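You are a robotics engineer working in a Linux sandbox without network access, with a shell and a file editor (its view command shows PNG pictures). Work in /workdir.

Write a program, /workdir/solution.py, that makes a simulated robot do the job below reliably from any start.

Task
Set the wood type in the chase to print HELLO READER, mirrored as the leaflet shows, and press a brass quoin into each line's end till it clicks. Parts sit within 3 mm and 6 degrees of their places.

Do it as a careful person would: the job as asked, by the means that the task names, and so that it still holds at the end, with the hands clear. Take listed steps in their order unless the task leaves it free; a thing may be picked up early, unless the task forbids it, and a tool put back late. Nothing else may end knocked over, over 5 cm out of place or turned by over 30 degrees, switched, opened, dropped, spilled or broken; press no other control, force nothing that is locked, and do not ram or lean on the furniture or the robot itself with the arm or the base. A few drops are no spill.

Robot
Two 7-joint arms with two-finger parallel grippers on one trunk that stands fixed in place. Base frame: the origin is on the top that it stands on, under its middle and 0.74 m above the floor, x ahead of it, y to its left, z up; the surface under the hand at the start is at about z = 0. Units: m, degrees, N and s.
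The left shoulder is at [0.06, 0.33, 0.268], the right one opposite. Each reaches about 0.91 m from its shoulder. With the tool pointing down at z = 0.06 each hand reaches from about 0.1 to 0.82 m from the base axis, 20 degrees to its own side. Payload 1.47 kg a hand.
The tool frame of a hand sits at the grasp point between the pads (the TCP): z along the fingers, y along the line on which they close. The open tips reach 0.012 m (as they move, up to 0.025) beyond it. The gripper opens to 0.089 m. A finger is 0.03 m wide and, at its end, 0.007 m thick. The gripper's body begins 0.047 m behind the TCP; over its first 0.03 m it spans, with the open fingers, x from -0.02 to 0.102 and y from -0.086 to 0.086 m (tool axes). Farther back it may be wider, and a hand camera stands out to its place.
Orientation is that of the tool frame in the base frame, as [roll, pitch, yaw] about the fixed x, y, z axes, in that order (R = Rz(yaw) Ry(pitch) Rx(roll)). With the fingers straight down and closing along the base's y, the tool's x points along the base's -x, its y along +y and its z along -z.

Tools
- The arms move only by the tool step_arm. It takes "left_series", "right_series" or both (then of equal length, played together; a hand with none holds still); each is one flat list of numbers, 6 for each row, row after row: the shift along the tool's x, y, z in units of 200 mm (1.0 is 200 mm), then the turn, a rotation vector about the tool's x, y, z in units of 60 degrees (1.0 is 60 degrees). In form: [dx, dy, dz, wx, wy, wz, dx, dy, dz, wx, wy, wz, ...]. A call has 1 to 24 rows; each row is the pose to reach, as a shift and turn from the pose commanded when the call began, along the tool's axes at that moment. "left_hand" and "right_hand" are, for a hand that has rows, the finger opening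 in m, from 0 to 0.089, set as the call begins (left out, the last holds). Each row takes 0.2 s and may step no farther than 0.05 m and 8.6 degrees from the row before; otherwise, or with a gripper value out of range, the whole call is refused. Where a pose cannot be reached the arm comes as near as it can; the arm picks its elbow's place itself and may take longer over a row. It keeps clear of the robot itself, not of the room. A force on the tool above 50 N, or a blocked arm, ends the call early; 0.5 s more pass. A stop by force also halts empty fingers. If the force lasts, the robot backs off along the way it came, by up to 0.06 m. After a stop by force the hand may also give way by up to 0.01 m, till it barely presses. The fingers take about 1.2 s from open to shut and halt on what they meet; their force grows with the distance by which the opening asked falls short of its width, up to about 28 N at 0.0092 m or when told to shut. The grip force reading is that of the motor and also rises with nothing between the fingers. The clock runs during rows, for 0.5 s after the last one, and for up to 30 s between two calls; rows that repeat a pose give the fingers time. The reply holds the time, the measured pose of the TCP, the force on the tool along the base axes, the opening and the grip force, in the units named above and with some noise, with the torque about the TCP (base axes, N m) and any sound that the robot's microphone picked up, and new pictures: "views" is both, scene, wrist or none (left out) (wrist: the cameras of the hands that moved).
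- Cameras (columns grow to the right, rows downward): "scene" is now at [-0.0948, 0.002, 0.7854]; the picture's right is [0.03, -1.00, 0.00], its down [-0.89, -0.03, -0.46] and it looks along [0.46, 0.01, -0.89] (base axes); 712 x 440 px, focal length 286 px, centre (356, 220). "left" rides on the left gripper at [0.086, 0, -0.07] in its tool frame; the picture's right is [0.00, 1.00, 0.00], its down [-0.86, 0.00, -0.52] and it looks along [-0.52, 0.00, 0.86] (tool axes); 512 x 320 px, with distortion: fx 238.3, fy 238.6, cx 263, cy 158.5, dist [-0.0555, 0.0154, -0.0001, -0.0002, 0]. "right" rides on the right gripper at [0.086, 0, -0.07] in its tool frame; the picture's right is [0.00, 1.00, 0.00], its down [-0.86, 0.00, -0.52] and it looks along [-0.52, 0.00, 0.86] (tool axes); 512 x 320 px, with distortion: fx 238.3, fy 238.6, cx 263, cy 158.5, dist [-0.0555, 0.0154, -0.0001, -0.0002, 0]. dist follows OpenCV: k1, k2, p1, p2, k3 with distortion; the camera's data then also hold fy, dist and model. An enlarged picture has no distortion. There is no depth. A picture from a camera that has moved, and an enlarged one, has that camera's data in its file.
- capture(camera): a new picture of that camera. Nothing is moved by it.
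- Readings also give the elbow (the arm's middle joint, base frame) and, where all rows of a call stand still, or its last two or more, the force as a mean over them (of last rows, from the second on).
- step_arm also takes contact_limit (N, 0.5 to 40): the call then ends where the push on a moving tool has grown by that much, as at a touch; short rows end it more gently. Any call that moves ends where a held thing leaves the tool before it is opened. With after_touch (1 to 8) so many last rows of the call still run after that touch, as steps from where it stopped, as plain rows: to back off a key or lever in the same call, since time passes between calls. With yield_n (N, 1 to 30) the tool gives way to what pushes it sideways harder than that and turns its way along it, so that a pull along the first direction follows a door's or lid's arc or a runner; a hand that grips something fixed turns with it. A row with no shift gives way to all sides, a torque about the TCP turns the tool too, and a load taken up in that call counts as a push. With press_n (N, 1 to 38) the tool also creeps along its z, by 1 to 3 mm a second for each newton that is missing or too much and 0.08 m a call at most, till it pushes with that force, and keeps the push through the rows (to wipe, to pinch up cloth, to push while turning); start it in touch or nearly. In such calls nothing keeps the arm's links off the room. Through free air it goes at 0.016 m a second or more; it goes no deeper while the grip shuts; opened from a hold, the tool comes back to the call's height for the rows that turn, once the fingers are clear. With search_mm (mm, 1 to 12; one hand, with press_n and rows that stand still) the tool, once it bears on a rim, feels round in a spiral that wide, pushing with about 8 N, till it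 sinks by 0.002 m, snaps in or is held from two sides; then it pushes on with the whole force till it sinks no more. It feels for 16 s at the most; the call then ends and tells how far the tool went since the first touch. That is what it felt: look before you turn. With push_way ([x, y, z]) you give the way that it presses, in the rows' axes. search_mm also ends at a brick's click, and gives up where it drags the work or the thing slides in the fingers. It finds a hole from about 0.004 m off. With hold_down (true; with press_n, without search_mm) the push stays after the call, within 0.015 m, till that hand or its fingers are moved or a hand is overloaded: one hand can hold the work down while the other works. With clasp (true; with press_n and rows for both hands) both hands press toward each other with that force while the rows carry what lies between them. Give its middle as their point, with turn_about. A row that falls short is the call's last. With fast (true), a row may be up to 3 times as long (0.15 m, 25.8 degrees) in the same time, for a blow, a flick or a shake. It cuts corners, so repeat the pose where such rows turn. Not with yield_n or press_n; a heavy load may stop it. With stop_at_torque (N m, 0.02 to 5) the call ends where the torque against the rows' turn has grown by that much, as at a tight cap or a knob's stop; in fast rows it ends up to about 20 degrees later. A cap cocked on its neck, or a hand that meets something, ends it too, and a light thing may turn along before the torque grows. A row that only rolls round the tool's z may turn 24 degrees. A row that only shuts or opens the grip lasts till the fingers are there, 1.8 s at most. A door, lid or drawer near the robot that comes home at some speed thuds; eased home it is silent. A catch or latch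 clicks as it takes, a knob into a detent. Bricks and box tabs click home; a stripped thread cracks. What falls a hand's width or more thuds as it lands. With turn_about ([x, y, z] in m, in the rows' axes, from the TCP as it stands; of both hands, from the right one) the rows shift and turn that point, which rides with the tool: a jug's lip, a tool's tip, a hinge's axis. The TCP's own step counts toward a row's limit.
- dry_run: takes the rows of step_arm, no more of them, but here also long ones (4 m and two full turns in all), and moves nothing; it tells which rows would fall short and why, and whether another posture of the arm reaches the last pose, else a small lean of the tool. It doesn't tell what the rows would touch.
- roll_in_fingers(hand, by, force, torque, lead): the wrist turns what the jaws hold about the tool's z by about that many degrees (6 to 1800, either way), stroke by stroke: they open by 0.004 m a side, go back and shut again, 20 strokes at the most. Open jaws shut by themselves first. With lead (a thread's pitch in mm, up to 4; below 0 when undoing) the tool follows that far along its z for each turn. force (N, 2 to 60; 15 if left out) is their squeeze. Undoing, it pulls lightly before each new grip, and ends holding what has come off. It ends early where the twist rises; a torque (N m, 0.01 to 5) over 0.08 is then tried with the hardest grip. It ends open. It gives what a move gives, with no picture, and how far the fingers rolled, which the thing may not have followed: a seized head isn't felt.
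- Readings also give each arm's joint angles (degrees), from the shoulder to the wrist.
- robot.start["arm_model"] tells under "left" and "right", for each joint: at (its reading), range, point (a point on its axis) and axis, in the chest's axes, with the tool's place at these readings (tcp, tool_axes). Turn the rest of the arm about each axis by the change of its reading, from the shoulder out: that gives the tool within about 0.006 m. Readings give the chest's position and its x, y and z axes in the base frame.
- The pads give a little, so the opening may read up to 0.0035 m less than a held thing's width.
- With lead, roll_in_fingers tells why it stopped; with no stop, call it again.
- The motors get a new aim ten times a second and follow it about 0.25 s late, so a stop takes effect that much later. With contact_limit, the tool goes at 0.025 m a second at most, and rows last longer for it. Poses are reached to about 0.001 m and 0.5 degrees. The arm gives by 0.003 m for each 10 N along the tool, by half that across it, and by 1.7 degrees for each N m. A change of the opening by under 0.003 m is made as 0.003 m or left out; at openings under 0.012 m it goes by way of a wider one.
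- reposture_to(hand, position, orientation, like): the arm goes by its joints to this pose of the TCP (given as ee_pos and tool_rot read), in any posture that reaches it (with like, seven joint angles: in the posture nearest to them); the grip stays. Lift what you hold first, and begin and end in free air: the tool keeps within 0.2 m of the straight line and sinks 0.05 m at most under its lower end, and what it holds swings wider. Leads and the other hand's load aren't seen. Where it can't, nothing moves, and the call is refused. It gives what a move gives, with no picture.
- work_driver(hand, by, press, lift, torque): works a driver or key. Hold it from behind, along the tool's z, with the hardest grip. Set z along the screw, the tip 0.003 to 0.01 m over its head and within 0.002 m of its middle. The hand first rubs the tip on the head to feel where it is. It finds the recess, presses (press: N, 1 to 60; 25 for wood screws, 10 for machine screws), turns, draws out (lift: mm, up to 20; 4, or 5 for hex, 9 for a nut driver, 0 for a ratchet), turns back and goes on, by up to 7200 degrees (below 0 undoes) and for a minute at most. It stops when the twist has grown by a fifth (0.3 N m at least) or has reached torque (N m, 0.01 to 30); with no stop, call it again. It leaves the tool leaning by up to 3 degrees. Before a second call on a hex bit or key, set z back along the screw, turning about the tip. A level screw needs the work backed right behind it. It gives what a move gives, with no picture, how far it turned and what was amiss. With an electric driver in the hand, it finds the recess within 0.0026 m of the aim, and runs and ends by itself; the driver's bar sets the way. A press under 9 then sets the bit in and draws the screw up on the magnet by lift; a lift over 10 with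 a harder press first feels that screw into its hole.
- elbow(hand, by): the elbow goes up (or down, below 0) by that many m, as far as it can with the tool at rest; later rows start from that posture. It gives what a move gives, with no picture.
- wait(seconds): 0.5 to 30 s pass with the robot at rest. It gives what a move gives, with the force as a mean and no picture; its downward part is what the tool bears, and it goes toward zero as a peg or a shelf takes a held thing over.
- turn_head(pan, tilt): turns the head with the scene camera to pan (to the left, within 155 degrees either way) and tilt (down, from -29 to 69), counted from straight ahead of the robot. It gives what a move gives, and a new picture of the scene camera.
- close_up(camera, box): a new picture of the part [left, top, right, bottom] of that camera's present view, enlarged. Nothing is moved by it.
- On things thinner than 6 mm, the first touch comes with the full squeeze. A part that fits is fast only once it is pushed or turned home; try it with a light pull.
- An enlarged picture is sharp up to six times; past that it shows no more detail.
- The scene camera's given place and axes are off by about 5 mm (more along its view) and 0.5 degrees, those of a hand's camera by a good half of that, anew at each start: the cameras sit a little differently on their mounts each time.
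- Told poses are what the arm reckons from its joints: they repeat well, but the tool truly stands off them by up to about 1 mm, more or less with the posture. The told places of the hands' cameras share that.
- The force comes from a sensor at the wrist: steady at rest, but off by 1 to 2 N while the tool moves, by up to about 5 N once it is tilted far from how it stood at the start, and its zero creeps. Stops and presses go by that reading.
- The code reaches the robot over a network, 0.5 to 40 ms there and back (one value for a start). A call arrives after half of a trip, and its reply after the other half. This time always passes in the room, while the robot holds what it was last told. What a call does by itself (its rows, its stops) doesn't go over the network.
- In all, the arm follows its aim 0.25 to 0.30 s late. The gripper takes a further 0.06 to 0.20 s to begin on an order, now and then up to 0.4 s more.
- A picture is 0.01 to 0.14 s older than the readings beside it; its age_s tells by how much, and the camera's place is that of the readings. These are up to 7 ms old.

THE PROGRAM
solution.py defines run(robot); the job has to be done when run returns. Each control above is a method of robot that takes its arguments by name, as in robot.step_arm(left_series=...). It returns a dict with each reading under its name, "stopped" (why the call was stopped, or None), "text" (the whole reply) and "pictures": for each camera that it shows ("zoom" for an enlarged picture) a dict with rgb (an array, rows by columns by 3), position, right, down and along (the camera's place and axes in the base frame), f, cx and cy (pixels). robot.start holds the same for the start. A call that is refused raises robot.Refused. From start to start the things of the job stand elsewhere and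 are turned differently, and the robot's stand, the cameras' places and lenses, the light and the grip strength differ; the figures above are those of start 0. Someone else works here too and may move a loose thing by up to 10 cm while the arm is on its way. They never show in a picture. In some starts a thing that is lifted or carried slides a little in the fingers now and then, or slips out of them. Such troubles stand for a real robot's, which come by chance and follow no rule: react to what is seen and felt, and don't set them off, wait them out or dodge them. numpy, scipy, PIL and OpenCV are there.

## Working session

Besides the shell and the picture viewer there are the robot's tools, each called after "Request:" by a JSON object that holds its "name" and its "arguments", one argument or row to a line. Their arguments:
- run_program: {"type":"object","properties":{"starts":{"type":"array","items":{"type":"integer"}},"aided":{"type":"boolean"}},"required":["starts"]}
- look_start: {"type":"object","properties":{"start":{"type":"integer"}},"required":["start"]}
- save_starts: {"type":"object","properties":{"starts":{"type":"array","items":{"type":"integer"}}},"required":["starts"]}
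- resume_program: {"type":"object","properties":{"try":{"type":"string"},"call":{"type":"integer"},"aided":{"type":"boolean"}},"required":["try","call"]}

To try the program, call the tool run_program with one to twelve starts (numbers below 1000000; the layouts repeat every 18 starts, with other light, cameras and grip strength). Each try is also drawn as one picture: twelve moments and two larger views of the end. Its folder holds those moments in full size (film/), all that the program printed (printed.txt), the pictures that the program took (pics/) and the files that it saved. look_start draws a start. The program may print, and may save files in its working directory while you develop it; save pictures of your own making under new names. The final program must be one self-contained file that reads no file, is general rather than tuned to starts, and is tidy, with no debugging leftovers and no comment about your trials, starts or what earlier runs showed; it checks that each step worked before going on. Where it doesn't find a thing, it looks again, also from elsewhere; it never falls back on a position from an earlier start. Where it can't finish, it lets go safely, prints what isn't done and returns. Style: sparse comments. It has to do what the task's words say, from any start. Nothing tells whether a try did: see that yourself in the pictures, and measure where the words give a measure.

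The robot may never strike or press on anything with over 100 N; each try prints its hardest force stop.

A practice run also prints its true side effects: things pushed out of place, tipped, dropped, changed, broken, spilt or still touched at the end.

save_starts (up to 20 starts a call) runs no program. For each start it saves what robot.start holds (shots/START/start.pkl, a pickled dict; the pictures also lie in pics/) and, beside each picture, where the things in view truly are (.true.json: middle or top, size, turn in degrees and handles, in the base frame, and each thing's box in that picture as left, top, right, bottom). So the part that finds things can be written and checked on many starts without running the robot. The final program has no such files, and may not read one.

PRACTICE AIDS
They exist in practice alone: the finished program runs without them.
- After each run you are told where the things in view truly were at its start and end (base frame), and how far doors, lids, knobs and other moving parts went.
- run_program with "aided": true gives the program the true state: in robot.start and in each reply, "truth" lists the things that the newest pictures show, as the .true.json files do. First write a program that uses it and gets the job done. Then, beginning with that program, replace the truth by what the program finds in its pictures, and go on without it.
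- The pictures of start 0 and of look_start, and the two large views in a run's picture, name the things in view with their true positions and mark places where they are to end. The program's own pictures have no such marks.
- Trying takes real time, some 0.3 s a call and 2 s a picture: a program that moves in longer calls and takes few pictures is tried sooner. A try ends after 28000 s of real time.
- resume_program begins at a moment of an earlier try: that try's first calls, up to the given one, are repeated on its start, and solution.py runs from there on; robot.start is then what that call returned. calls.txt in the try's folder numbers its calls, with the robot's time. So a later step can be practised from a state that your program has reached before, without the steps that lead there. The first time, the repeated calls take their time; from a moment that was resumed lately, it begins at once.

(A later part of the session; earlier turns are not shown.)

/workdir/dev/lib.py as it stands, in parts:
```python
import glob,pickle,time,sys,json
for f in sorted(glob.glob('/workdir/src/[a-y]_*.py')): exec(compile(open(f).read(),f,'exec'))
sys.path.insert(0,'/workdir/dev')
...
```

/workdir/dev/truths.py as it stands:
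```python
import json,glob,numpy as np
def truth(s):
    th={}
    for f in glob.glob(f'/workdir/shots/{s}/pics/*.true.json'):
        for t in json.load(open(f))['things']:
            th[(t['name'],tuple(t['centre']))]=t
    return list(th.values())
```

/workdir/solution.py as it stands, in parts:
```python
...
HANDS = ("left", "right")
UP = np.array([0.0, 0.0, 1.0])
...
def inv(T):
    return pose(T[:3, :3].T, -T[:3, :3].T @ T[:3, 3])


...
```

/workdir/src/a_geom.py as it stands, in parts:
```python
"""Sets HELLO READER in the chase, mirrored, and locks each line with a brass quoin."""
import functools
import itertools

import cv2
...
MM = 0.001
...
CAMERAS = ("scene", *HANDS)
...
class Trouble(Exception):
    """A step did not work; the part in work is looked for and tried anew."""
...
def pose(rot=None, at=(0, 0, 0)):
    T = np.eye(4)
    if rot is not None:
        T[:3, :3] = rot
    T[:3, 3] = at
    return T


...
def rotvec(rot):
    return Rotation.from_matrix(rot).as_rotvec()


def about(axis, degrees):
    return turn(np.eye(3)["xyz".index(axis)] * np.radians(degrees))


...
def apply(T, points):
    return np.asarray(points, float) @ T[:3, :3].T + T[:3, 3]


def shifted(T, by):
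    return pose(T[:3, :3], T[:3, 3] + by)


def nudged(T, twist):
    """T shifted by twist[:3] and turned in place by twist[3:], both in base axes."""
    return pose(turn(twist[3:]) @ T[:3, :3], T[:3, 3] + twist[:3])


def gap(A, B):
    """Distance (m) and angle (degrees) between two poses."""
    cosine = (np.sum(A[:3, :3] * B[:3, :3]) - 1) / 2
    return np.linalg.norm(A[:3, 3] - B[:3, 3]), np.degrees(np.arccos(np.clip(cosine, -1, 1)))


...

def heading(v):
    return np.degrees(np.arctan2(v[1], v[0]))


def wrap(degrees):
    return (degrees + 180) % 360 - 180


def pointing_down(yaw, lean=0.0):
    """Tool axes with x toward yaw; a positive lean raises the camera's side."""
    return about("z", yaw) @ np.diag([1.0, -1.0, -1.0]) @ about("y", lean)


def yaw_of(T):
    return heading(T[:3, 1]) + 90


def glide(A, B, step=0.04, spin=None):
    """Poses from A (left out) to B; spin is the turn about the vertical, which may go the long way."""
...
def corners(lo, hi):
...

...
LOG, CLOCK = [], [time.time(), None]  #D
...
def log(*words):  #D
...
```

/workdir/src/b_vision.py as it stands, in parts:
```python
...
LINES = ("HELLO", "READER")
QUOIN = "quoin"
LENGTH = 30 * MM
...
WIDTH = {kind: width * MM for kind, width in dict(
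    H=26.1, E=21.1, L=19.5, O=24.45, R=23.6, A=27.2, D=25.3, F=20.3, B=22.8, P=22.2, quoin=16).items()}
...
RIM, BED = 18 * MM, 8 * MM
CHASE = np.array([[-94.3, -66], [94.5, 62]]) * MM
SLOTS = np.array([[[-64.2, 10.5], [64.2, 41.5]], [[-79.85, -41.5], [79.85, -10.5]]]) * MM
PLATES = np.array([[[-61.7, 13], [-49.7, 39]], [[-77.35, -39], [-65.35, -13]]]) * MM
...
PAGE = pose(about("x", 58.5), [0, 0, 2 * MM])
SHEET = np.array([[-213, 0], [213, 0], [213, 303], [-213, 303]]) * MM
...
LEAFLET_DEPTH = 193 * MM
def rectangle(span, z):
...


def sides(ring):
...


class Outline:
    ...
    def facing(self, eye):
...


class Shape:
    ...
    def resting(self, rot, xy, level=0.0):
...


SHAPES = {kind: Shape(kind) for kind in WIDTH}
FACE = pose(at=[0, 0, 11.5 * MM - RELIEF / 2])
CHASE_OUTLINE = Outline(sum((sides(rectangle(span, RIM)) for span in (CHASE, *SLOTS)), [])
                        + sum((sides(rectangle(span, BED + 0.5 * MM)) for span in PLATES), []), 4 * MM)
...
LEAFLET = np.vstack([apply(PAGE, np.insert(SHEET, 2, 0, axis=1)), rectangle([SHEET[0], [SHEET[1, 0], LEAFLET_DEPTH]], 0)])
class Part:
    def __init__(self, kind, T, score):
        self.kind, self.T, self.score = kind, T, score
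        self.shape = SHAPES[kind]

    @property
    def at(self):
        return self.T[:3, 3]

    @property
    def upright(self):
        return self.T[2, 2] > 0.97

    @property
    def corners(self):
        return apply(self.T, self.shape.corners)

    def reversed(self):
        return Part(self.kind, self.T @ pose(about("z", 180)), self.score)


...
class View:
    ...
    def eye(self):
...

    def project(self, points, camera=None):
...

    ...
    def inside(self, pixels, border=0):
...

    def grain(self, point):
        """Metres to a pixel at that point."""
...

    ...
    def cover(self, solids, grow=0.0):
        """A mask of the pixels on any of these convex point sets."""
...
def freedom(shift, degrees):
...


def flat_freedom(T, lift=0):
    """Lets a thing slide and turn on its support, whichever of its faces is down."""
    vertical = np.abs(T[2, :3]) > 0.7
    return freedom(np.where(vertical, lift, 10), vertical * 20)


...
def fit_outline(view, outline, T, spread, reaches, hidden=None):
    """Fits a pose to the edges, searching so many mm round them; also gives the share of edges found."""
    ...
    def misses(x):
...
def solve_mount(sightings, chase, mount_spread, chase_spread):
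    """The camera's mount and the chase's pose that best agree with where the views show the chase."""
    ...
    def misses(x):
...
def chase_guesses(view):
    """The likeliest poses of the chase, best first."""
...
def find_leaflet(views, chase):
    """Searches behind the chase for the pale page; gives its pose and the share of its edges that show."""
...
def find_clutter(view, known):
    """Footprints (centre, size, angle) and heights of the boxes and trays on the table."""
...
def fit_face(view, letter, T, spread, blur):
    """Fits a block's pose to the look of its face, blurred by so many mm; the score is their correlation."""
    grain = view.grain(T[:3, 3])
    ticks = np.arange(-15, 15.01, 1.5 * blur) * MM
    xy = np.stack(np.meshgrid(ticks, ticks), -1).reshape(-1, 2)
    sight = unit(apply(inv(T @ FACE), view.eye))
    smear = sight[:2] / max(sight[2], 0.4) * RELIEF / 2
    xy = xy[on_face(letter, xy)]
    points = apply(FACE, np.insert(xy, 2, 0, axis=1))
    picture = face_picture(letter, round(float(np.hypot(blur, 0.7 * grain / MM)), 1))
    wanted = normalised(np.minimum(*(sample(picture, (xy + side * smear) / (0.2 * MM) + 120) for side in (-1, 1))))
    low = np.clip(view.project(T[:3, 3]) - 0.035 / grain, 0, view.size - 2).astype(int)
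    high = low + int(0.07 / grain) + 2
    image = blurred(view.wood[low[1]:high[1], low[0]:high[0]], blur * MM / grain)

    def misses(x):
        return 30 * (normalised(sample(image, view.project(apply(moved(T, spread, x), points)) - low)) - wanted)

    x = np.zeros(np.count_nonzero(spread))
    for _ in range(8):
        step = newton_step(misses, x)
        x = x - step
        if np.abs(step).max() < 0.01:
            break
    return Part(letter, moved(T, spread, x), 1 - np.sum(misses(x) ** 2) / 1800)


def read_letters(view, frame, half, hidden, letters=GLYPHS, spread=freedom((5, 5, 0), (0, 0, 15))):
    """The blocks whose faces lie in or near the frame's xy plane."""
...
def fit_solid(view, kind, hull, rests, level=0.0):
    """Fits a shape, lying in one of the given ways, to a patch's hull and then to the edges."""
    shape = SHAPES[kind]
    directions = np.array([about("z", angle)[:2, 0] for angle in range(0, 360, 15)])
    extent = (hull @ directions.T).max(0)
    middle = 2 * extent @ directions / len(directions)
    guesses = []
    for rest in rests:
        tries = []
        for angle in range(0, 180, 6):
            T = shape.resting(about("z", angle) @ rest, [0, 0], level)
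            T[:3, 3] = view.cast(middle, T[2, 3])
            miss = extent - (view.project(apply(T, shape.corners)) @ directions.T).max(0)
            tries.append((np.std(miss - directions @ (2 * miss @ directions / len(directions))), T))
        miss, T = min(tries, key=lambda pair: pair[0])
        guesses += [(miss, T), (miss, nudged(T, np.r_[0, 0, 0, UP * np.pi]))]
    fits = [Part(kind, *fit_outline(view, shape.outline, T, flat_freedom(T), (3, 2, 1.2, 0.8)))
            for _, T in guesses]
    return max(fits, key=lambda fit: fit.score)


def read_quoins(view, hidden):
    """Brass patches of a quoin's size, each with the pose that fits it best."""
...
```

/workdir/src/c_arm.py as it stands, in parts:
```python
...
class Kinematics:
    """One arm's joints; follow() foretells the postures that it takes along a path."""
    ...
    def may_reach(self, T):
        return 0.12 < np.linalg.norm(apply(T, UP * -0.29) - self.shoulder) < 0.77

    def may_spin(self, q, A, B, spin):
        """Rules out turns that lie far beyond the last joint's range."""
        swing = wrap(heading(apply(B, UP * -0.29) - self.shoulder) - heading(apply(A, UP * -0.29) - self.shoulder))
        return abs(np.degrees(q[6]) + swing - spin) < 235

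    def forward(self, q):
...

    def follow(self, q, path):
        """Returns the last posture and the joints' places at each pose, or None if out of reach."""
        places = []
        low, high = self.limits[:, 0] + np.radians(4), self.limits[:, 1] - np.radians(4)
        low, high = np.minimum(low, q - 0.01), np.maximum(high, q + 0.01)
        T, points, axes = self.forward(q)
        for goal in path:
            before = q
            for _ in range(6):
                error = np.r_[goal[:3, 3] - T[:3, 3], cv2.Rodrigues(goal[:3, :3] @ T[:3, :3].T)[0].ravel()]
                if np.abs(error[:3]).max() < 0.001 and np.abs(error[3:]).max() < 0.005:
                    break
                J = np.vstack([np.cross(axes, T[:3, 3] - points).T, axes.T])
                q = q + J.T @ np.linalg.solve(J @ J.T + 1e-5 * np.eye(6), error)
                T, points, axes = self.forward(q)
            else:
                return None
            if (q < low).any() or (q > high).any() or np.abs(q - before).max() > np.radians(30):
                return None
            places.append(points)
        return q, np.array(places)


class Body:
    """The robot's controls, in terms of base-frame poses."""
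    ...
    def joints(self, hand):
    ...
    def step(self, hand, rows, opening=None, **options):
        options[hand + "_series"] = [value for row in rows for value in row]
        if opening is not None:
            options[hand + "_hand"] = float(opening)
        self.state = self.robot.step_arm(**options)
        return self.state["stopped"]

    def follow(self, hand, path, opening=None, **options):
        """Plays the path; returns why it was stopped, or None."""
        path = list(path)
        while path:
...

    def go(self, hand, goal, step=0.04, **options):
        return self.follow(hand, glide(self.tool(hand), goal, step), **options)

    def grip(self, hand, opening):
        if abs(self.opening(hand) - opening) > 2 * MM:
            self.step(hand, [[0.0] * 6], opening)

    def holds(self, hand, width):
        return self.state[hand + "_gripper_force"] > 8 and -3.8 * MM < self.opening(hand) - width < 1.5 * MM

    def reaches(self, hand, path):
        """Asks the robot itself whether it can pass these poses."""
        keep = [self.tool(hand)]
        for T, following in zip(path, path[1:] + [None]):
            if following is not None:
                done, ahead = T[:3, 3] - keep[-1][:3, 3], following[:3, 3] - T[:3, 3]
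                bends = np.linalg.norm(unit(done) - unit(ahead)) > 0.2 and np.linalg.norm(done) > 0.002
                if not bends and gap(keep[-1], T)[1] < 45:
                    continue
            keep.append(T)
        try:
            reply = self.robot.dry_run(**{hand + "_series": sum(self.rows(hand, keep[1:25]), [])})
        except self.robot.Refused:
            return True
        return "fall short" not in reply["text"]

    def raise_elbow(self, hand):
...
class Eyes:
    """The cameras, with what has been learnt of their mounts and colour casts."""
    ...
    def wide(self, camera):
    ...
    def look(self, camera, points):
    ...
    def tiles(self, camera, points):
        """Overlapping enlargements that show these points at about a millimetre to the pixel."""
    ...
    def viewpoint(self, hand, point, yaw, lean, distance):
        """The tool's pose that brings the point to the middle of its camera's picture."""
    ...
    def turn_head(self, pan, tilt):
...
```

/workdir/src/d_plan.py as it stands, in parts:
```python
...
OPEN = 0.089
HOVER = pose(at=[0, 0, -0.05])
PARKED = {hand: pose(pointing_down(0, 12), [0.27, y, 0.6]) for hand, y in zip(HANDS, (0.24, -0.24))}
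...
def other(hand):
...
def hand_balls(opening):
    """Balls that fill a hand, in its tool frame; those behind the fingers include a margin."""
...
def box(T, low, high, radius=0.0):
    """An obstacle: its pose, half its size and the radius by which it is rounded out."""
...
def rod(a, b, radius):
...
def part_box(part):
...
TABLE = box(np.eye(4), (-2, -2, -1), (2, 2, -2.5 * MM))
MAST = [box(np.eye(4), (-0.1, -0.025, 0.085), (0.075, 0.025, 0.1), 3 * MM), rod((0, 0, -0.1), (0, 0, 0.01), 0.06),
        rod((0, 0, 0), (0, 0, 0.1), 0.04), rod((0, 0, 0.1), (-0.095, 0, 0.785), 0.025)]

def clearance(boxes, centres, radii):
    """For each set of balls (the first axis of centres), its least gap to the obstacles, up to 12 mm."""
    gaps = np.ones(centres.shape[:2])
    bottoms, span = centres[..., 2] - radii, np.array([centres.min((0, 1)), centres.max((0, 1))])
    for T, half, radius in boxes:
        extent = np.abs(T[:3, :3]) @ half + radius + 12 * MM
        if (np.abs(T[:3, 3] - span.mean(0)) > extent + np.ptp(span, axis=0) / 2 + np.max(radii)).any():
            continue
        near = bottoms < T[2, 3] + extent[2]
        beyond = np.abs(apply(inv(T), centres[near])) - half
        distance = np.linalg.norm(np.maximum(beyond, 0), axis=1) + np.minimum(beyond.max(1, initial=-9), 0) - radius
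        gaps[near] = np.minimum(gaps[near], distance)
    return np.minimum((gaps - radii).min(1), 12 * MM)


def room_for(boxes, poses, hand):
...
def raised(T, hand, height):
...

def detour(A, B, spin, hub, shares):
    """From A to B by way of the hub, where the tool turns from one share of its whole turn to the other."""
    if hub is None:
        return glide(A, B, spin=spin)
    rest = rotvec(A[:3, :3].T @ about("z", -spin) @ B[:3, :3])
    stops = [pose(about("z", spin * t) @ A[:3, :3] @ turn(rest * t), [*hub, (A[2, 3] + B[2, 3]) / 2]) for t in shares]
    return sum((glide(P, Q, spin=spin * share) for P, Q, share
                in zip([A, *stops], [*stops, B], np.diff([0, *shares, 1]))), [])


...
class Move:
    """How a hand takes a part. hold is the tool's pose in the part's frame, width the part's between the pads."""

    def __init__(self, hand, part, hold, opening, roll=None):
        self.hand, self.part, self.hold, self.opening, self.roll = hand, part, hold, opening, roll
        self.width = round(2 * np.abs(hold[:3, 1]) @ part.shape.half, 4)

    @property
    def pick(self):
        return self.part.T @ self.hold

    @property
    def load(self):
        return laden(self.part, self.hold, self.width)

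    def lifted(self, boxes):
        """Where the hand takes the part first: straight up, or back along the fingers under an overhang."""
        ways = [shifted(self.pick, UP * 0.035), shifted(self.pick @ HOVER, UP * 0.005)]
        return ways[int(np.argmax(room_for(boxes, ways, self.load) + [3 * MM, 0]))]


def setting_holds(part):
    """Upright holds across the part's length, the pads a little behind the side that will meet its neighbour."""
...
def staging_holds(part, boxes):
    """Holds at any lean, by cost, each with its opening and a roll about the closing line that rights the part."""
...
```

```bash
cd /workdir/dev && sed -i 's/UP \* -0.29/UP * -0.25/g' ../src/c_arm.py && python - <<'E'
from lib import *
st=pickle.load(open('/workdir/shots/0/start.pkl','rb'))
for h in HANDS:
    K=Kinematics(st,h); q=np.radians(st[h+'_joint angles']); T,p,a=K.forward(q)
    print(h,np.degrees(q), apply(inv(T),p[5]))
    for B in (nudged(T,np.r_[0,0,0,UP*np.radians(20)]), shifted(T,[0,0.1,0])):
        f=K.follow(q,glide(T,B)); sw=wrap(heading(apply(B,UP*-0.25)-K.shoulder)-heading(apply(T,UP*-0.25)-K.shoulder))
        print(np.degrees(f[0]),sw)
    for sp in (180,-180):
        f=K.follow(q,glide(T,PARKED[h],spin=sp)); print('park',sp,None if f is None else np.degrees(f[0]))
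    q0=K.follow(q,glide(T,pose(T[:3,:3],[0.4,K.shoulder[1],0.04])))[0]; T0=K.forward(q0)[0]
    for x in list(np.arange(0.1,0.3,0.03))+list(np.arange(0.7,0.9,0.02)):
        B=pose(T[:3,:3],[x,K.shoulder[1],0.04]); f=K.follow(q0,glide(T0,B)); print('%.2f %.3f'%(x,np.linalg.norm(apply(B,UP*-0.25)-K.shoulder)),f is not None,end='; ')
print(len(hand_balls(0.042)))
for s in range(18):
    st=pickle.load(open(f'/workdir/shots/{s}/start.pkl','rb')); print(s,[(st[h+'_ee_pos'],st[h+'_tool_rot'],round(st[h+'_joint angles'][2]),round(st[h+'_joint angles'][6])) for h in HANDS])
E
```

```text
left [  48.9  -17.3  -11.8  124.    -3.6   73.1 -141.3] [ 0.06  0.05 -0.25]
[  46.3   -17.17   -9.55  124.03   -2.85   73.04 -121.97] 0.023893843236777457
[  43.74  -28.07  -17.95  131.83   -8.6    75.34 -149.98] 13.739610136543604
park 180 [  4.27 -31.95   9.76  80.72   2.84 119.05  14.76]
park -180 NoneTraceback (most recent call last):
  File "<stdin>", line 11, in <module>
TypeError: 'NoneType' object is not subscriptable
```

```bash
cd /workdir/dev && sed -i 's/np.degrees(q\[6\]) + swing - spin) < 235/np.degrees(q[6]) + spin - swing) < 225/' ../src/c_arm.py && python - <<'E'
from lib import *
st=pickle.load(open('/workdir/shots/0/start.pkl','rb'))
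for h in HANDS[:1]:
    K=Kinematics(st,h); q=np.radians(st[h+'_joint angles']); T,p,a=K.forward(q)
    q=K.follow(q,glide(T,PARKED[h],spin=180))[0]; T=PARKED[h]
    q0=K.follow(q,glide(T,pose(pointing_down(0),[0.4,K.shoulder[1],0.04])))[0]; T0=K.forward(q0)[0]
    for x in list(np.arange(0.1,0.3,0.03))+list(np.arange(0.7,0.9,0.02)):
        B=pose(T0[:3,:3],[x,K.shoulder[1],0.04]); f=K.follow(q0,glide(T0,B)); print('%.2f %.3f'%(x,np.linalg.norm(apply(B,UP*-0.25)-K.shoulder)),f is not None,end='; ')
print(len(hand_balls(0.042)))
for s in range(18):
    st=pickle.load(open(f'/workdir/shots/{s}/start.pkl','rb')); print(s,[(st[h+'_ee_pos'],round(st[h+'_tool_rot'][2]),round(st[h+'_joint angles'][2]),round(st[h+'_joint angles'][6])) for h in HANDS])
E
```

```text
0.10 0.046 False; 0.13 0.073 False; 0.16 0.102 False; 0.19 0.132 False; 0.22 0.161 False; 0.25 0.191 False; 0.28 0.221 False; 0.70 0.640 True; 0.72 0.660 True; 0.74 0.680 True; 0.76 0.700 True; 0.78 0.720 True; 0.80 0.740 False; 0.82 0.760 False; 0.84 0.780 False; 0.86 0.800 False; 0.88 0.820 False; 0.90 0.840 False; 117
0 [([0.3779, 0.103, 0.2902], -180, -12, -141), ([0.4343, -0.2809, 0.24], 180, -61, -138)]
1 [([0.3357, 0.2011, 0.3485], 180, -27, -136), ([0.3836, -0.0786, 0.3174], -180, -3, -141)]
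2 [([0.3888, -0.0462, 0.3034], 180, 7, -131), ([0.3844, -0.5168, 0.3491], -180, 26, 140)]
3 [([0.4956, -0.0006, 0.2634], 180, 20, -139), ([0.3948, -0.5048, 0.3488], 180, 31, 141)]
4 [([0.4228, 0.1881, 0.2843], 180, -43, -143), ([0.4494, -0.1124, 0.268], -180, -4, -150)]
5 [([0.4257, 0.1802, 0.3065], 180, -26, -151), ([0.4134, -0.2087, 0.2838], -180, -38, -146)]
6 [([0.419, 0.4846, 0.3066], 180, 5, 155), ([0.4623, -0.0072, 0.3137], -180, 14, -140)]
7 [([0.375, 0.111, 0.3296], -180, -13, -141), ([0.3857, -0.2558, 0.3113], 180, -37, -145)]
8 [([0.366, 0.14, 0.3364], -180, -17, -141), ([0.5763, -0.3286, 0.2438], 180, -90, -150)]
9 [([0.4536, 0.2821, 0.2488], -180, -55, -152), ([0.3818, -0.0861, 0.3374], 180, -7, -141)]
10 [([0.3768, 0.107, 0.3481], -180, -18, -140), ([0.352, -0.172, 0.3475], 180, -24, -138)]
11 [([0.4627, 0.0043, 0.243], 180, 15, -139), ([0.4197, -0.4106, 0.2684], 180, 41, 150)]
12 [([0.3884, -0.0512, 0.2879], 180, 6, -130), ([0.3587, -0.5312, 0.32], 180, 16, 139)]
13 [([0.3796, 0.2656, 0.3045], -180, -45, -134), ([0.453, -0.0933, 0.2663], 180, 6, -149)]
14 [([0.4749, 0.2456, 0.2443], -180, -60, -153), ([0.3816, -0.0863, 0.2892], -180, -7, -141)]
15 [([0.4625, -0.0093, 0.3061], 180, 14, -138), ([0.3588, -0.5536, 0.3389], -180, 13, 139)]
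16 [([0.461, -0.0394, 0.2193], 180, 7, -136), ([0.3366, -0.417, 0.3466], 180, 23, 145)]
17 [([0.356, 0.1628, 0.3461], 180, -16, -143), ([0.3736, -0.1186, 0.3196], 180, -17, -140)]
```

```bash
cd /workdir && python - <<'E'
p='/workdir/src/b_vision.py'; s=open(p).read()
s=s.replace('''    def __init__(self, kind, T, score):
        self.kind, self.T, self.score = kind, T, score
''','''    """A letter block or a quoin; grain is that of the picture in which it was seen."""

    def __init__(self, kind, T, score=0.0, grain=np.inf):
        self.kind, self.T, self.score, self.grain = kind, T, score, grain
''')
s=s.replace('''        return Part(self.kind, self.T @ pose(about("z", 180)), self.score)
''','''        return self.T @ pose(about("z", 180))
''')
s=s.replace('''    def reversed(self):
        return self.T @ pose(about("z", 180))
''','''    @property
    def symmetric(self):
        return self.kind in ("O", QUOIN)
''')
s=s.replace("1 - np.sum(misses(x) ** 2) / 1800)","1 - np.sum(misses(x) ** 2) / 1800, grain)")
s=s.replace("flat_freedom(T), (3, 2, 1.2, 0.8)))\n","flat_freedom(T), (3, 2, 1.2, 0.8)), view.grain(T[:3, 3]))\n")
s=s.replace('FACE = pose(at=','HALF_TURN = pose(about("z", 180))\nFACE = pose(at=')
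open(p,'w').write(s)

p='/workdir/src/a_geom.py'; s=open(p).read()
s=s.replace('''def heading(v):''','''def apart(a, b):
    return np.linalg.norm(np.asarray(a)[..., :2] - np.asarray(b)[..., :2], axis=-1)


def levelled(rot):
    """These axes, tipped till the steepest of them is vertical."""
    steepest = rot[:, np.abs(rot[2]).argmax()]
    return Rotation.align_vectors([UP * np.sign(steepest[2])], [steepest])[0].as_matrix() @ rot


def heading(v):''')
open(p,'w').write(s)

p='/workdir/src/c_arm.py'; s=open(p).read()
s=s.replace('''        self.state = self.robot.step_arm(**options)
        return self.state["stopped"]
''','''        try:
            self.state = self.robot.step_arm(**options)
        except self.robot.Refused as refusal:
            raise Trouble(str(refusal)) from None
        return self.state["stopped"]
''')
s=s.replace('''    def go(self, hand, goal, step=0.04, **options):
        return self.follow(hand, glide(self.tool(hand), goal, step), **options)
''','''    def go(self, hand, *goals, step=0.04, **options):
        stops = [self.tool(hand), *goals]
        return self.follow(hand, sum((glide(A, B, step) for A, B in zip(stops, goals)), []), **options)
''')
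s=s.replace('''        return "fall short" not in reply["text"]
''','''        if "fall short" in reply["text"]: log("DRY", reply["text"])  #D
        return "fall short" not in reply["text"]
''')
s=s.replace('''    def follow(self, q, path):
        """Returns''','''    def boxes(self, q):
        """The arm in this posture, as obstacles to the other."""
        T, points, _ = self.forward(q)
        links = [*points[[1, 2, 3, 4, 6]], apply(T, UP * -0.03)]
        return [rod(a, b, 0.06) for a, b in zip(links, links[1:])] + [box(T, (0, -0.01, -0.11), (0.1, 0.01, -0.07), 0.015)]

    def follow(self, q, path):
        """Returns''')
s=s.replace('''    def grip(self, hand, opening):''','''    def fingers(self, hand):
        """Convex point sets that enclose the fingers."""
        y = self.opening(hand) / 2 / MM
        pieces = (((-15, y, -14), (15, y + 7, 24.5)), ((-8, y, -25), (8, y + 14, 17)), ((-9, y, -60), (9, y + 30, -20)))
        return [apply(self.tool(hand), corners(*piece) * [1, side, 1] * MM) for piece in pieces for side in (-1, 1)]

    def grip(self, hand, opening):''')
open(p,'w').write(s)
E
cat > src/e_task.py <<'E'

# ---------------------------------------------------------------- knowing the table

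class Place:
    """Where a part belongs, in the chase's frame; part is the one that has been set there."""

    def __init__(self, kind, row, along):
        self.kind, self.row, self.part = kind, row, None
        quoin = kind == QUOIN
        self.T = SHAPES[kind].resting(np.eye(3), [along, SLOTS[row, :, 1].mean()], BED + quoin * 0.5 * MM)
        self.entry = shifted(self.T, [0 if quoin else -3 * MM, 0, 0])

    def __str__(self):
        return f"the {self.kind} of {LINES[self.row]}"


def places():
    """The leaflet's order: each line from right to left, then its quoin."""
    for row, (line, ((left, _), (right, _))) in enumerate(zip(LINES, SLOTS)):
        for letter in line:
            yield Place(letter, row, right - WIDTH[letter] / 2)
            right -= WIDTH[letter]
        yield Place(QUOIN, row, (left + right) / 2)


class Bench:
    """What is known of the table, and the ways to look at it and to move over it."""

    def __init__(self, robot):
        self.body = Body(robot)
        CLOCK[1] = self.body  #D
        self.eyes = Eyes(self.body)
        self.places = list(places())
        self.parts = []
        self.scenery = [TABLE, *MAST]
        self.resting = {hand: self.body.joints(hand) for hand in HANDS}
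        self.active = None
        self.chase = self.leaflet = self.area = self.spots = None

    def set_parts(self):
        return [place.part for place in self.places if place.part]

    def missing(self):
        return Counter(place.kind for place in self.places if not place.part) - Counter(part.kind for part in self.parts)

    def obstacles(self, hand, without=None):
        arms = self.body.arms
        return [*self.scenery, *(arm.column for arm in arms.values()), *arms[other(hand)].boxes(self.resting[other(hand)]),
                *(part_box(part) for part in self.parts + self.set_parts() if part is not without)]

    def routes(self, hand, goal, shape, then=(), without=None, start=None):
        q, T = start or (self.body.joints(hand), self.body.tool(hand))
        return routes(self.body.arms[hand], q, T, goal, shape, self.obstacles(hand, without), then)

    def travel(self, hand, goal, shape, then=(), without=None, opening=None):
        """Goes to the goal by a clear path; gives False, without moving, where there is none."""
        for path, _ in itertools.islice(self.routes(hand, goal, shape, then, without), 3):
            if self.body.reaches(hand, path + list(then)):
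                stopped = self.body.follow(hand, path + [goal], opening)
                if stopped:
                    raise Trouble("stopped on the way: " + stopped)
                return True
        return False

    def park(self, hand):
        self.body.raise_elbow(hand)
        if not self.travel(hand, PARKED[hand], hand_balls(round(self.body.opening(hand), 3))):
            raise Trouble("no way to park")
        self.body.raise_elbow(hand)
        self.resting[hand] = self.body.joints(hand)

    def use(self, hand):
        """Parks whichever other hand is at work."""
        if self.active not in (hand, None):
            self.park(self.active)
        self.active = hand

    def hands_for(self, point):
        return sorted(HANDS, key=lambda hand: self.effort(hand, point))

    def effort(self, hand, point):
        return (hand != self.active) + 10 * max(apart(point, self.body.arms[hand].shoulder) - 0.55, 0)

    def clear_view(self):
        for hand in HANDS:
            tool = self.body.tool(hand)
            self.body.go(hand, shifted(tool, UP * max(0.42 - tool[2, 3], 0)), step=0.03)
            self.resting[hand] = self.body.joints(hand)
        waiting = list(HANDS)
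        for hand in HANDS * 2:
            if hand in waiting:
                with contextlib.suppress(Trouble):
                    self.park(hand)
                    waiting.remove(hand)
                self.resting[hand] = self.body.joints(hand)
        if waiting:
            raise Trouble("no way to park")

    def find_chase(self):
        """Gives the wide views in which it was found."""
        for pan in (None, 0, -35, 35):
            if pan is not None:
                self.eyes.turn_head(pan, 60)
            views = {camera: self.eyes.wide(camera) for camera in CAMERAS}
            for camera, view in views.items():
                fits = [fit_outline(view, CHASE_OUTLINE, T, ON_TABLE, (8, 5, 3)) for T in chase_guesses(view)]
                T = max(fits, key=lambda fit: fit[1])[0]
                closer = self.eyes.look(camera, apply(T, rectangle(CHASE * 1.3, RIM)))
                T, share = max((fit_outline(closer, CHASE_OUTLINE, T @ half, ON_TABLE, (6, 4, 2.5))
                                for half in (np.eye(4), HALF_TURN)), key=lambda fit: fit[1])
                log("chase", camera, [round(f[1], 2) for f in fits], T, share)  #D
                if share > 0.5:
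                    self.chase = T
                    return views
        raise Trouble("the chase is not in sight")

    def find_scenery(self, views):
        self.leaflet, share = find_leaflet(views.values(), self.chase)
        log("leaflet", inv(self.chase) @ self.leaflet, share)  #D
        behind = apply(inv(self.chase) @ self.leaflet, [0, LEAFLET_DEPTH + 0.02, 0])[1]
        self.scenery += [box(self.chase, (*CHASE[0], -1), (*CHASE[1], RIM - 2.5 * MM)),
                         box(self.chase, (-0.116, -0.012, -1), (0.116, 0.012, 0.012)),
                         box(self.leaflet @ PAGE, (*SHEET[0], -0.12), (*SHEET[2], 0), 8 * MM),
                         box(self.chase, (-2, behind, -1), (2, 2, 2))]
        grid = np.stack(np.meshgrid(np.arange(-0.48, 0.49, 0.03), np.arange(-0.33, 0.3, 0.03), [0.02]), -1).reshape(-1, 3)
        self.area = apply(self.chase, grid)
        self.area = self.area[(clearance(self.scenery[-2:], self.area[:, None], 0.0) > 0) & (self.area[:, 0] > -0.05)]
        for camera, view in views.items():
            for T, size in find_clutter(view, [apply(self.leaflet, LEAFLET)]):
                if apply(inv(self.chase), T[:3, 3])[1] < behind:
                    log("clutter", camera, T, size * 1000)  #D
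                    self.scenery.append(box(T, size * [-1, -1, -1], size, 5 * MM))

    def calibrate(self, hand):
        """Finds how the hand's camera truly sits, and where the chase truly lies, from views of several sides."""
        self.use(hand)
        middle, sightings = apply(self.chase, UP * RIM), []
        for angle, lean in ((0, 0), (90, 25), (180, 0), (270, 25)):
            goal = self.eyes.viewpoint(hand, middle, heading(self.chase[:3, 0]) + angle * (1 if hand == "left" else -1)
                                       + (0 if hand == "left" else 180), lean, 0.24)
            if len(sightings) < 3 and self.travel(hand, goal, hand_balls(OPEN), opening=OPEN):
                view = self.eyes.look(hand, apply(self.chase, rectangle(CHASE * 1.1, RIM)))
                hidden = view.cover(self.body.fingers(hand), 2 * MM)
                T, _ = fit_outline(view, CHASE_OUTLINE, self.chase, ON_TABLE, (12, 9, 6, 4), hidden)
                T, share = fit_outline(view, CHASE_OUTLINE, T, freedom((10, 10, 10), (2, 2, 3)), (4, 2.5, 1.5, 1, 0.7), hidden)
                log("calibration view", hand, angle, T, share)  #D
                if share > 0.5:
                    sightings.append((view, T))
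        if len(sightings) > 1:
            self.eyes.mounts[hand], self.chase, rms = solve_mount(sightings, self.chase, MOUNT, ON_TABLE)
            log("mount", hand, self.chase, self.eyes.mounts[hand][:3, 3] * 1000, rotvec(self.eyes.mounts[hand][:3, :3]) * 1000, rms)  #D

    def read(self, camera, view, middle, half):
        """The loose parts that the view shows within so far of the middle."""
        solids = [apply(self.leaflet, LEAFLET), *(part.corners for part in self.set_parts())]
        hidden = view.cover(solids + (self.body.fingers(camera) if camera in HANDS else []))
        found = read_letters(view, pose(at=[*middle[:2], 11.5 * MM]) @ FACE, half, hidden)
        plates = [apply(self.chase, rectangle(span, BED)) for span in PLATES]
        hidden |= view.cover([part.corners for part in found], MM) | view.cover(plates, 4 * MM)
        return found + read_quoins(view, hidden)

    def notice(self, found):
        """Takes sightings into the list of parts, unless a finer or better one tells the same."""
        for part in found:
            known = [old for old in self.parts if apart(old.at, part.at) < 18 * MM]
            if not any(old.grain < 0.6 * part.grain and old.kind == part.kind and apart(old.at, part.at) < 8 * MM
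                       or part.grain > 0.6 * MM and old.grain < np.inf and old.score > part.score for old in known):
                self.parts = [old for old in self.parts if old not in known] + [part]

    def scan(self, camera, points):
        for view in self.eyes.tiles(camera, points):
            shown = points[view.inside(view.project(points), -20)]
            if len(shown):
                middle = (shown.min(0) + shown.max(0)) / 2
                found = self.read(camera, view, middle, np.ptp(shown, axis=0).max() / 2 + 0.02)
                log("scan", camera, " ".join("%s%.2f(%.0f,%.0f)" % (p.kind[0], p.score, *p.at[:2] * 1000) for p in found))  #D
                self.notice([part for part in found if apart(part.at, self.area).min() < 0.03])

    def survey(self):
        self.use(None)
        for camera in CAMERAS:
            self.scan(camera, self.area)

    def look_round(self, point):
        """Scans the table round the point from a hand brought near it."""
        for hand in self.hands_for(point):
            now = yaw_of(self.body.tool(hand))
            for yaw, lean in itertools.product((now, heading(point), now + 90, now - 90, now + 180), (15, 0)):
                goal = self.eyes.viewpoint(hand, np.r_[point[:2], 0.02], yaw, lean, 0.34)
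                if next(self.routes(hand, goal, hand_balls(OPEN)), None):
                    self.use(hand)
                    if self.travel(hand, goal, hand_balls(OPEN), opening=OPEN):
                        return self.scan(hand, self.area[apart(self.area, point) < 0.15])

    def search(self, point=None):
        """Looks for what is missing: round the point, then with all cameras, then in each nook of the table."""
        if point is not None and self.missing():
            self.look_round(point)
        if self.missing():
            self.survey()
        unseen = self.area
        while self.missing() and len(unseen) > 0.15 * len(self.area):
            log("missing", self.missing())  #D
            point = unseen[np.argmin(apart(unseen, (0.1, self.chase[1, 3] / 2)))]
            self.look_round(point)
            unseen = unseen[apart(unseen, point) > 0.17]

    def settle_in(self):
        self.clear_view()
        self.find_scenery(self.find_chase())
        for hand in HANDS:
            self.calibrate(hand)
        self.search()
        marks = [part.at for part in self.parts] + [arm.shoulder for arm in self.body.arms.values()]
        hull = cv2.convexHull(np.vstack([marks, apply(self.leaflet, LEAFLET[:2])])[:, :2].astype(np.float32))
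        self.spots = np.array([at for at in self.area[:, :2] if cv2.pointPolygonTest(hull, at, True) > 0.01])
        log("parts", " ".join("%s%.2f(%.0f,%.0f)" % (p.kind[0], p.score, *p.at[:2] * 1000) for p in self.parts), len(self.spots))  #D


# ---------------------------------------------------------------- the job

class Job(Bench):
    def __init__(self, robot):
        super().__init__(robot)
        self.held = None
        self.failures = []

    # ---- choosing a move

    def reach(self, move):
        """The posture and pose in which the hand has lifted the part, if it can get there."""
        hand, pick = move.hand, move.pick
        if sum(who == hand and np.all(np.less(gap(T, pick), (0.012, 8))) for who, T in self.failures) > 1:
            return None
        boxes, shape = self.obstacles(hand, move.part), hand_balls(move.opening)
        descent = glide(pick @ HOVER, pick, 0.015)
        if room_for(boxes, descent, shape).min() < 0:
            return None
        lifted = move.lifted(boxes)
        route = next(self.routes(hand, pick @ HOVER, shape, [*descent, lifted], move.part), None)
        return route and (route[1], lifted)

    def plan_setting(self, place, parts):
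        options = []
        for part, hand in itertools.product(parts, HANDS):
            tool = self.body.tool(hand)
            for half, (cost, hold), spare in itertools.product((np.eye(4), HALF_TURN)[:1 + part.symmetric],
                                                               setting_holds(part), (12, 6)):
                move = Move(hand, part, half @ hold, round(LENGTH + spare * MM, 3), facing=half)
                distance, angle = gap(tool, move.pick @ HOVER)
                cost = 0.8 * cost + (spare < 12) + self.effort(hand, part.at) + min(distance, 0.3) + angle / 400
                options.append((cost, len(options), move))
        hopeless = set()
        for _, _, move in sorted(options):
            way = (move.hand, move.part, round(yaw_of(move.pick)) % 360, move.facing[0, 0] > 0)
            boxes = self.obstacles(move.hand, move.part)
            if way in hopeless or room_for(boxes, [move.pick], hand_balls(move.opening))[0] < 0:
                continue
            start, put = self.reach(move), move.over(self.chase @ place.entry)
            if start and next(self.routes(move.hand, shifted(put, UP * 0.03), move.load, [put], move.part, start), None):
                return move
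            hopeless.add(way)
        return None

    def plan_staging(self, parts):
        for part in parts:
            boxes = self.obstacles(self.active or HANDS[0], part)
            for _, hold, opening, rolled in staging_holds(part, boxes)[:30]:
                for hand in self.hands_for(part.at):
                    move = Move(hand, part, hold, opening, rolled=rolled)
                    start = self.reach(move)
                    if start and next(self.puts(move, start), None) is not None:
                        return move
        return None

    def puts(self, move, start=None):
        """Tool poses that set the part down on an open spot, the handiest first."""
        hand, part = move.hand, move.part
        boxes = self.obstacles(hand, part)
        here = (start[1] if start else self.body.tool(hand)) @ inv(move.hold)
        reach = apart(self.spots, self.body.arms[hand].shoulder)
        spots = self.spots[(reach > 0.3) & (reach < 0.62)]
        if not len(spots):
            return
        spots = spots[room_for(boxes, [pose(at=[*at, 0]) for at in spots], ELBOW_ROOM) > 0]
        options = [(apart(at, here[:3, 3]) + 2 * apart(at, self.chase[:3, 3]) + abs(spin) / 900, spin, *at)
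                   for at in spots for spin in range(-180, 180, 30)]
        tried = []
        for _, spin, *at in sorted(options):
            if len(tried) == 14:
                return
            put = part.shape.resting(about("z", spin) @ move.rolled, at) @ move.hold
            if any(spin == angle and apart(at, spot) < 0.15 for angle, spot in tried) \
                    or room_for(boxes, [put, backed_off(put)], hand_balls(move.opening)).min() < 0:
                continue
            tried.append((spin, at))
            if next(self.routes(hand, shifted(put, UP * 0.035), move.load, [put, backed_off(put)], part, start), None):
                yield put

    def plan(self, place):
        parts = sorted((part for part in self.parts if part.kind == place.kind), key=lambda part: (not part.upright, -part.score))
        move = self.plan_setting(place, [part for part in parts if part.upright]) or self.plan_staging(parts)
        if move is None:
            raise Trouble("none can be reached" if parts else "none is in sight")
        return move

    # ---- handling

    def approach(self, move):
        """Goes over the part and looks at it; gives whether the move still suits what is seen."""
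        hand, part, planned = move.hand, move.part, move.pick
        self.use(hand)
        if not self.travel(hand, planned @ HOVER, hand_balls(move.opening), [planned], part, move.opening):
            self.failures += [(hand, planned)] * 2
            return False
        view = self.eyes.look(hand, part.at + corners((-0.045, -0.045, 0), (0.045, 0.045, 0)))
        found = self.read(hand, view, part.at, 0.07)
        log("hover", " ".join("%s%.3f(%.1f,%.1f,%.1f)" % (p.kind[0], p.score, *p.at * 1000) for p in found))  #D
        seen = min((new for new in found if new.kind == part.kind and apart(new.at, part.at) < 0.025),
                   key=lambda new: apart(new.at, part.at), default=None)
        self.parts.remove(part)
        self.notice(found)
        if seen is None:
            self.search(part.at)
            return False
        if (part.symmetric or part.kind == "H" and part.grain < 0.6 * MM) and gap(seen.T @ HALF_TURN, part.T)[1] < 30:
            seen.T = seen.T @ HALF_TURN
        distance, angle = gap(seen.T, part.T)
        move.part = seen
        boxes = self.obstacles(hand, seen)
        log("  off", distance * 1000, angle, room_for(boxes, [move.pick], hand_balls(move.opening))[0] * 1000)  #D
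        return distance < 0.012 and angle < 8 and room_for(boxes, [move.pick], hand_balls(move.opening))[0] > -0.5 * MM

    def pick(self, move):
        body, hand = self.body, move.hand
        self.failures.append((hand, move.pick))
        if body.go(hand, move.pick @ HOVER, move.pick, step=0.012, contact_limit=5):
            raise Trouble("the fingers met something")
        body.grip(hand, max(move.width - 10 * MM, 0))
        log("grip", body.opening(hand) * 1000, body.state[hand + "_gripper_force"], body.force(hand))  #D
        if not body.holds(hand, move.width):
            raise Trouble("the grip missed")
        self.failures.pop()
        self.parts.remove(move.part)
        self.held = move
        stopped = body.go(hand, move.lifted(self.obstacles(hand)), step=0.012)
        self.check_grip(move, stopped)

    def check_grip(self, move, stopped=None):
        if not self.body.holds(move.hand, move.width):
            raise Trouble("it slipped out")
        if stopped:
            raise Trouble(stopped)

    def release(self, move, opening):
        self.body.grip(move.hand, opening)
        self.held = None
        tool = self.body.tool(move.hand)
        self.body.go(move.hand, tool @ pose(at=UP * -0.02), backed_off(tool), step=0.012)

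    def set_down(self, move):
        """Stands the held part on an open spot."""
        body, hand = self.body, move.hand
        for put in itertools.islice(self.puts(move), 4):
            if self.travel(hand, shifted(put, UP * 0.035), move.load, [put]):
                self.check_grip(move)
                body.go(hand, shifted(put, UP * -6 * MM), step=0.006, contact_limit=3)
                T = body.tool(hand) @ inv(move.hold)
                log("set down", T, (body.tool(hand)[2, 3] - put[2, 3]) * 1000, body.force(hand))  #D
                self.parts.append(Part(move.part.kind, move.part.shape.resting(levelled(T[:3, :3]), T[:3, 3])))
                return self.release(move, move.opening)
        raise Trouble("no room to set it down")

    def sight(self, move, place):
        """The chase's pose as the hand's camera shows it beside the held part."""
        hand, shape = move.hand, move.part.shape
        held = self.body.tool(hand) @ inv(move.hold)
        slot = apply(self.chase @ place.T, corners((-0.035, -0.04, 0), (0.035, 0.04, 0)))
        view = self.eyes.look(hand, np.vstack([apply(held, shape.corners), slot]))
        seen, share = fit_outline(view, shape.outline, held, freedom((4, 1.5, 0), (0, 6, 0)), (4, 2.5, 1.5, 1))
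        slid = (inv(held) @ seen)[:3, 3]
        log("held", slid * 1000, gap(held, seen)[1], share)  #D
        if share < 0.3 or abs(slid[0]) > 3 * MM or gap(held, seen)[1] > 6:
            raise Trouble("it slid in the fingers")
        solids = [apply(seen, shape.corners), *self.body.fingers(hand), *(part.corners for part in self.parts + self.set_parts())]
        chase, share = fit_outline(view, CHASE_OUTLINE, self.chase, freedom((1, 3, 0.5), (0.1, 0.1, 0.5)), (3, 2, 1.2, 0.8),
                                   view.cover(solids, 1.5 * MM))
        across = (inv(self.chase @ place.entry) @ chase @ place.entry)[1, 3] - slid[1] * move.facing[0, 0]
        log("slot", (inv(self.chase @ place.entry) @ chase @ place.entry)[:3, 3] * 1000, share, across * 1000)  #D
        return self.chase @ pose(at=[0, across if share > 0.3 else 0, 0])

    def insert(self, move, place):
        """Lowers the part into its slot, feeling for the way where it lands on an edge."""
        body, hand = self.body, move.hand
        put = move.over(self.chase @ place.entry)
        if not self.travel(hand, shifted(put, UP * 0.03), move.load, [put]):
            raise Trouble("no way to the chase")
        self.check_grip(move)
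        chase = self.sight(move, place)
        along, across, height = iter((-1.5, 1.5, -3, 3)), iter((1.3, -1.3, 2.6, -2.6)), 0.03
        offset = np.zeros(3)
        while np.isfinite(offset).all():
            put = move.over(chase @ shifted(place.entry, offset * MM))
            if height < 0.03:
                body.go(hand, shifted(body.tool(hand), UP * 3 * MM))
            body.go(hand, shifted(put, UP * height), shifted(put, UP * -3 * MM), step=0.005, contact_limit=4)
            self.check_grip(move)
            height = body.tool(hand)[2, 3] - put[2, 3] + 3 * MM
            log("insert", offset, height * 1000 - 3, body.force(hand), body.state["stopped"])  #D
            if height < 6.5 * MM:
                return chase @ pose(at=offset * [0, MM, 0])
            if 11 * MM < height < 15.5 * MM:
                offset[1] = next(across, np.inf)
            else:
                offset[0] = next(along, np.inf)
        raise Trouble("it does not go in")

    def close_up(self, move, place, chase):
        """Slides the letter along the slot till it meets its neighbour."""
        body, hand = self.body, move.hand
        tool = body.tool(hand)
        goal = move.over(chase @ shifted(place.T, [0.6 * MM, 0, 0]))
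        goal[2, 3] = tool[2, 3] + 0.8 * MM
        body.go(hand, shifted(tool, UP * 0.8 * MM), goal, step=0.002, contact_limit=10)
        log("slide", (inv(chase @ place.T) @ body.tool(hand) @ inv(move.hold))[:3, 3] * 1000, body.force(hand), body.state["stopped"])  #D

    def press_home(self, move):
        for force in (12, 22, 30, 37):
            self.body.step(move.hand, [[0.0] * 6] * 6, press_n=force)
            log("press", force, self.body.tool(move.hand)[2, 3] * 1000, self.body.force(move.hand), self.body.state["text"][-300:], [k for k in self.body.state if not k.startswith(HANDS)])  #D
            if "click" in self.body.state["text"]:
                break
        self.body.go(move.hand, shifted(self.body.tool(move.hand), UP * force * 0.3 * MM))

    def check_place(self, hand, place):
        T = self.chase @ place.T
        view = self.eyes.look(hand, apply(T, corners((-0.04, -0.03, 0.01), (0.04, 0.03, 0.01))))
        if place.kind == QUOIN:
            seen = Part(QUOIN, *fit_outline(view, SHAPES[QUOIN].outline, T, freedom((3, 1, 0), (0, 0, 3)), (3, 2, 1.2, 0.8)))
        else:
            seen = fit_face(view, place.kind, T, freedom((5, 2, 0), (0, 0, 5)), 1.0)
            seen = fit_face(view, place.kind, seen.T, freedom((5, 2, 0), (0, 0, 5)), 0.45)
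        log("placed", str(place), inv(T) @ seen.T, seen.score)  #D
        place.part = seen

    def advance(self, place):
        """One move toward filling the place."""
        move = self.plan(place)
        log("MOVE", str(place), move.hand, "staging" if move.rolled is not None else "direct", move.pick, "lean %.0f" % np.degrees(np.arcsin(move.pick[2, 0])), move.opening, (inv(move.part.T) @ move.pick)[:3, 3] * 1000)  #D
        if not self.approach(move):
            return
        self.pick(move)
        if move.rolled is not None:
            return self.set_down(move)
        chase = self.insert(move, place)
        if place.kind == QUOIN:
            self.press_home(move)
        else:
            self.close_up(move, place, chase)
        self.release(move, LENGTH + 8 * MM)
        self.check_place(move.hand, place)

    def let_go(self):
        """Leaves the hand at work empty and off the table; gives the point where it was."""
        hand, move = self.active, self.held
        if hand is None:
            return None
        tool = self.body.tool(hand)
        if move and self.body.holds(hand, move.width):
            self.body.go(hand, raised(tool, move.load, 0.035), step=0.012)
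            move.rolled = move.part.T[:3, :3] if move.rolled is None else move.rolled
            self.set_down(move)
            return None
        self.held = None
        self.body.grip(hand, max(self.body.opening(hand), 0.038))
        if tool[2, 3] < 0.07:
            self.body.go(hand, backed_off(tool), step=0.012)
        return tool[:3, 3]

    def fill(self, place):
        for _ in range(14):
            try:
                self.advance(place)
            except Trouble as trouble:
                print(f"{place}: {trouble}")
                log("TROUBLE", str(trouble))  #D
                self.search(self.let_go())
            if place.part:
                return
        raise Trouble(f"{place} could not be set")

    def do(self):
        self.settle_in()
        for place in self.places:
            self.fill(place)


def run(robot):
    job = Job(robot)
    try:
        job.do()
    except Trouble as trouble:
        print("Stopped:", trouble)
    finally:  #D
        pickle.dump(LOG, open("log.pkl", "wb"))  #D
    with contextlib.suppress(Trouble):
        job.let_go()
        job.use(None)
    left = [str(place) for place in job.places if not place.part]
    print("Not done: " + ", ".join(left) if left else "Both lines are set and locked.")
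    log("END")  #D
E
python - <<'E'
p='/workdir/src/d_plan.py'; s=open(p).read()
s=s.replace('''    """How a hand takes a part. hold is the tool's pose in the part's frame, width the part's between the pads."""

    def __init__(self, hand, part, hold, opening, roll=None):
        self.hand, self.part, self.hold, self.opening, self.roll = hand, part, hold, opening, roll
        self.width = round(2 * np.abs(hold[:3, 1]) @ part.shape.half, 4)
''','''    """How a hand takes a part; hold is the tool's pose in the part's frame.

    The part goes into the chase, turned by facing, or else onto the table with its axes rolled.
    """

    def __init__(self, hand, part, hold, opening, facing=None, rolled=None):
        self.hand, self.part, self.hold, self.opening = hand, part, hold, opening
        self.facing, self.rolled = facing, rolled
        self.width = round(2 * np.abs(hold[:3, 1]) @ part.shape.half, 4)

    def over(self, T):
        return T @ self.facing @ self.hold
''')
s=s.replace('''def detour(''','''def backed_off(T):
    return shifted(T @ pose(at=UP * -0.03), UP * 0.025)


def detour(''')
s=s.replace('''def clearance(''','''ELBOW_ROOM = np.array([[0, 0, 0.055, 0.055], [0, 0, 0.14, 0.115]])


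def clearance(''').replace('''0.025)]


ELBOW_ROOM''','''0.025)]
ELBOW_ROOM''')
open(p,'w').write(s)
p='/workdir/src/b_vision.py'; s=open(p).read()
s=s.replace('''def flat_freedom(''','''ON_TABLE = freedom((10, 10, 0), (0, 0, 5))
MOUNT = freedom((3, 3, 4), (0.4, 0.4, 0.4))


def flat_freedom(''')
open(p,'w').write(s)
p='/workdir/src/a_geom.py'; s=open(p).read()
s=s.replace('''import functools
import itertools
''','''import contextlib
import functools
import itertools
from collections import Counter
''')
open(p,'w').write(s)
E
cat > build.py <<'E'
import glob,sys,re
text="".join(open(f).read().rstrip("\n")+"\n\n" for f in sorted(glob.glob('/workdir/src/[a-y]_*.py'))).rstrip("\n")+"\n"
if len(sys.argv)>1 and sys.argv[1]=='final':
    text="".join(l for l in text.splitlines(True) if not l.rstrip().endswith('#D'))
    text=re.sub(r"\n{4,}","\n\n\n",text)
compile(text,'solution.py','exec')
open('/workdir/solution.py','w').write(text)
print(len(text.splitlines()),'lines')
E
python build.py; python -m pyflakes solution.py 2>&1 | head
```

```text
1571 lines
python3.13: No module named pyflakes
```

Request:
{"name": "run_program", "arguments": {
  "starts": [0]
}}

```text
start 0: the program ran to its end; ended at 13 s after 7 calls; force stops 0; side effects: none; picture: runs/011_start0/film.png
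truly, at the start (base frame, m): letter h block middle [0.407, 0.181, 0.012], turned -142.0 degrees; letter e block middle [0.352, -0.245, 0.012], turned 98.0 degrees; letter l block middle [0.298, 0.385, 0.012], turned 156.0 degrees; letter l block middle [0.206, -0.12, 0.012], turned 155.0 degrees; letter o block middle [0.162, 0.282, 0.012], turned -114.0 degrees; letter r block middle [0.355, -0.302, 0.012], turned 122.0 degrees; letter e block middle [0.444, 0.013, 0.012], turned 42.0 degrees; letter a block middle [0.18, -0.042, 0.012], turned -135.0 degrees; letter d block middle [0.178, 0.1, 0.012], turned 46.0 degrees; letter e block middle [0.368, -0.145, 0.012], turned -106.0 degrees; letter r block middle [0.233, 0.12, 0.012], turned 54.0 degrees; brass quoin middle [0.432, 0.068, 0.008], turned -172.0 degrees; brass quoin middle [0.302, -0.145, 0.008], turned -95.0 degrees; teal pen blank middle [0.407, -0.42, 0.087], turned -90.0 degrees; pink pen blank middle [0.407, -0.48, 0.087], turned -90.0 degrees; pen blank holder middle [0.408, -0.45, 0.02], turned -90.0 degrees
truly, at the end (base frame, m): letter h block middle [0.407, 0.181, 0.012], turned -142.0 degrees; letter e block middle [0.352, -0.245, 0.012], turned 98.0 degrees; letter l block middle [0.298, 0.385, 0.012], turned 156.0 degrees; letter l block middle [0.206, -0.12, 0.012], turned 155.0 degrees; letter o block middle [0.162, 0.282, 0.012], turned -114.0 degrees; letter r block middle [0.355, -0.302, 0.012], turned 122.0 degrees; letter e block middle [0.444, 0.013, 0.012], turned 42.0 degrees; letter a block middle [0.18, -0.042, 0.012], turned -135.0 degrees; letter d block middle [0.178, 0.1, 0.012], turned 46.0 degrees; letter e block middle [0.368, -0.145, 0.012], turned -106.0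 degrees; letter r block middle [0.233, 0.12, 0.012], turned 54.0 degrees; brass quoin middle [0.432, 0.068, 0.008], turned -172.0 degrees; brass quoin middle [0.302, -0.145, 0.008], turned -95.0 degrees; teal pen blank middle [0.407, -0.42, 0.087], turned -90.0 degrees; pink pen blank middle [0.407, -0.48, 0.087], turned -90.0 degrees; pen end knob middle [0.307, -0.361, 0.016], turned -90.0 degrees
Stopped: no way to park
Not done: the H of HELLO, the E of HELLO, the L of HELLO, the L of HELLO, the O of HELLO, the quoin of HELLO, the R of READER, the E of READER, the A of READER, the D of READER, the E of READER, the R of READER, the quoin of READER
```

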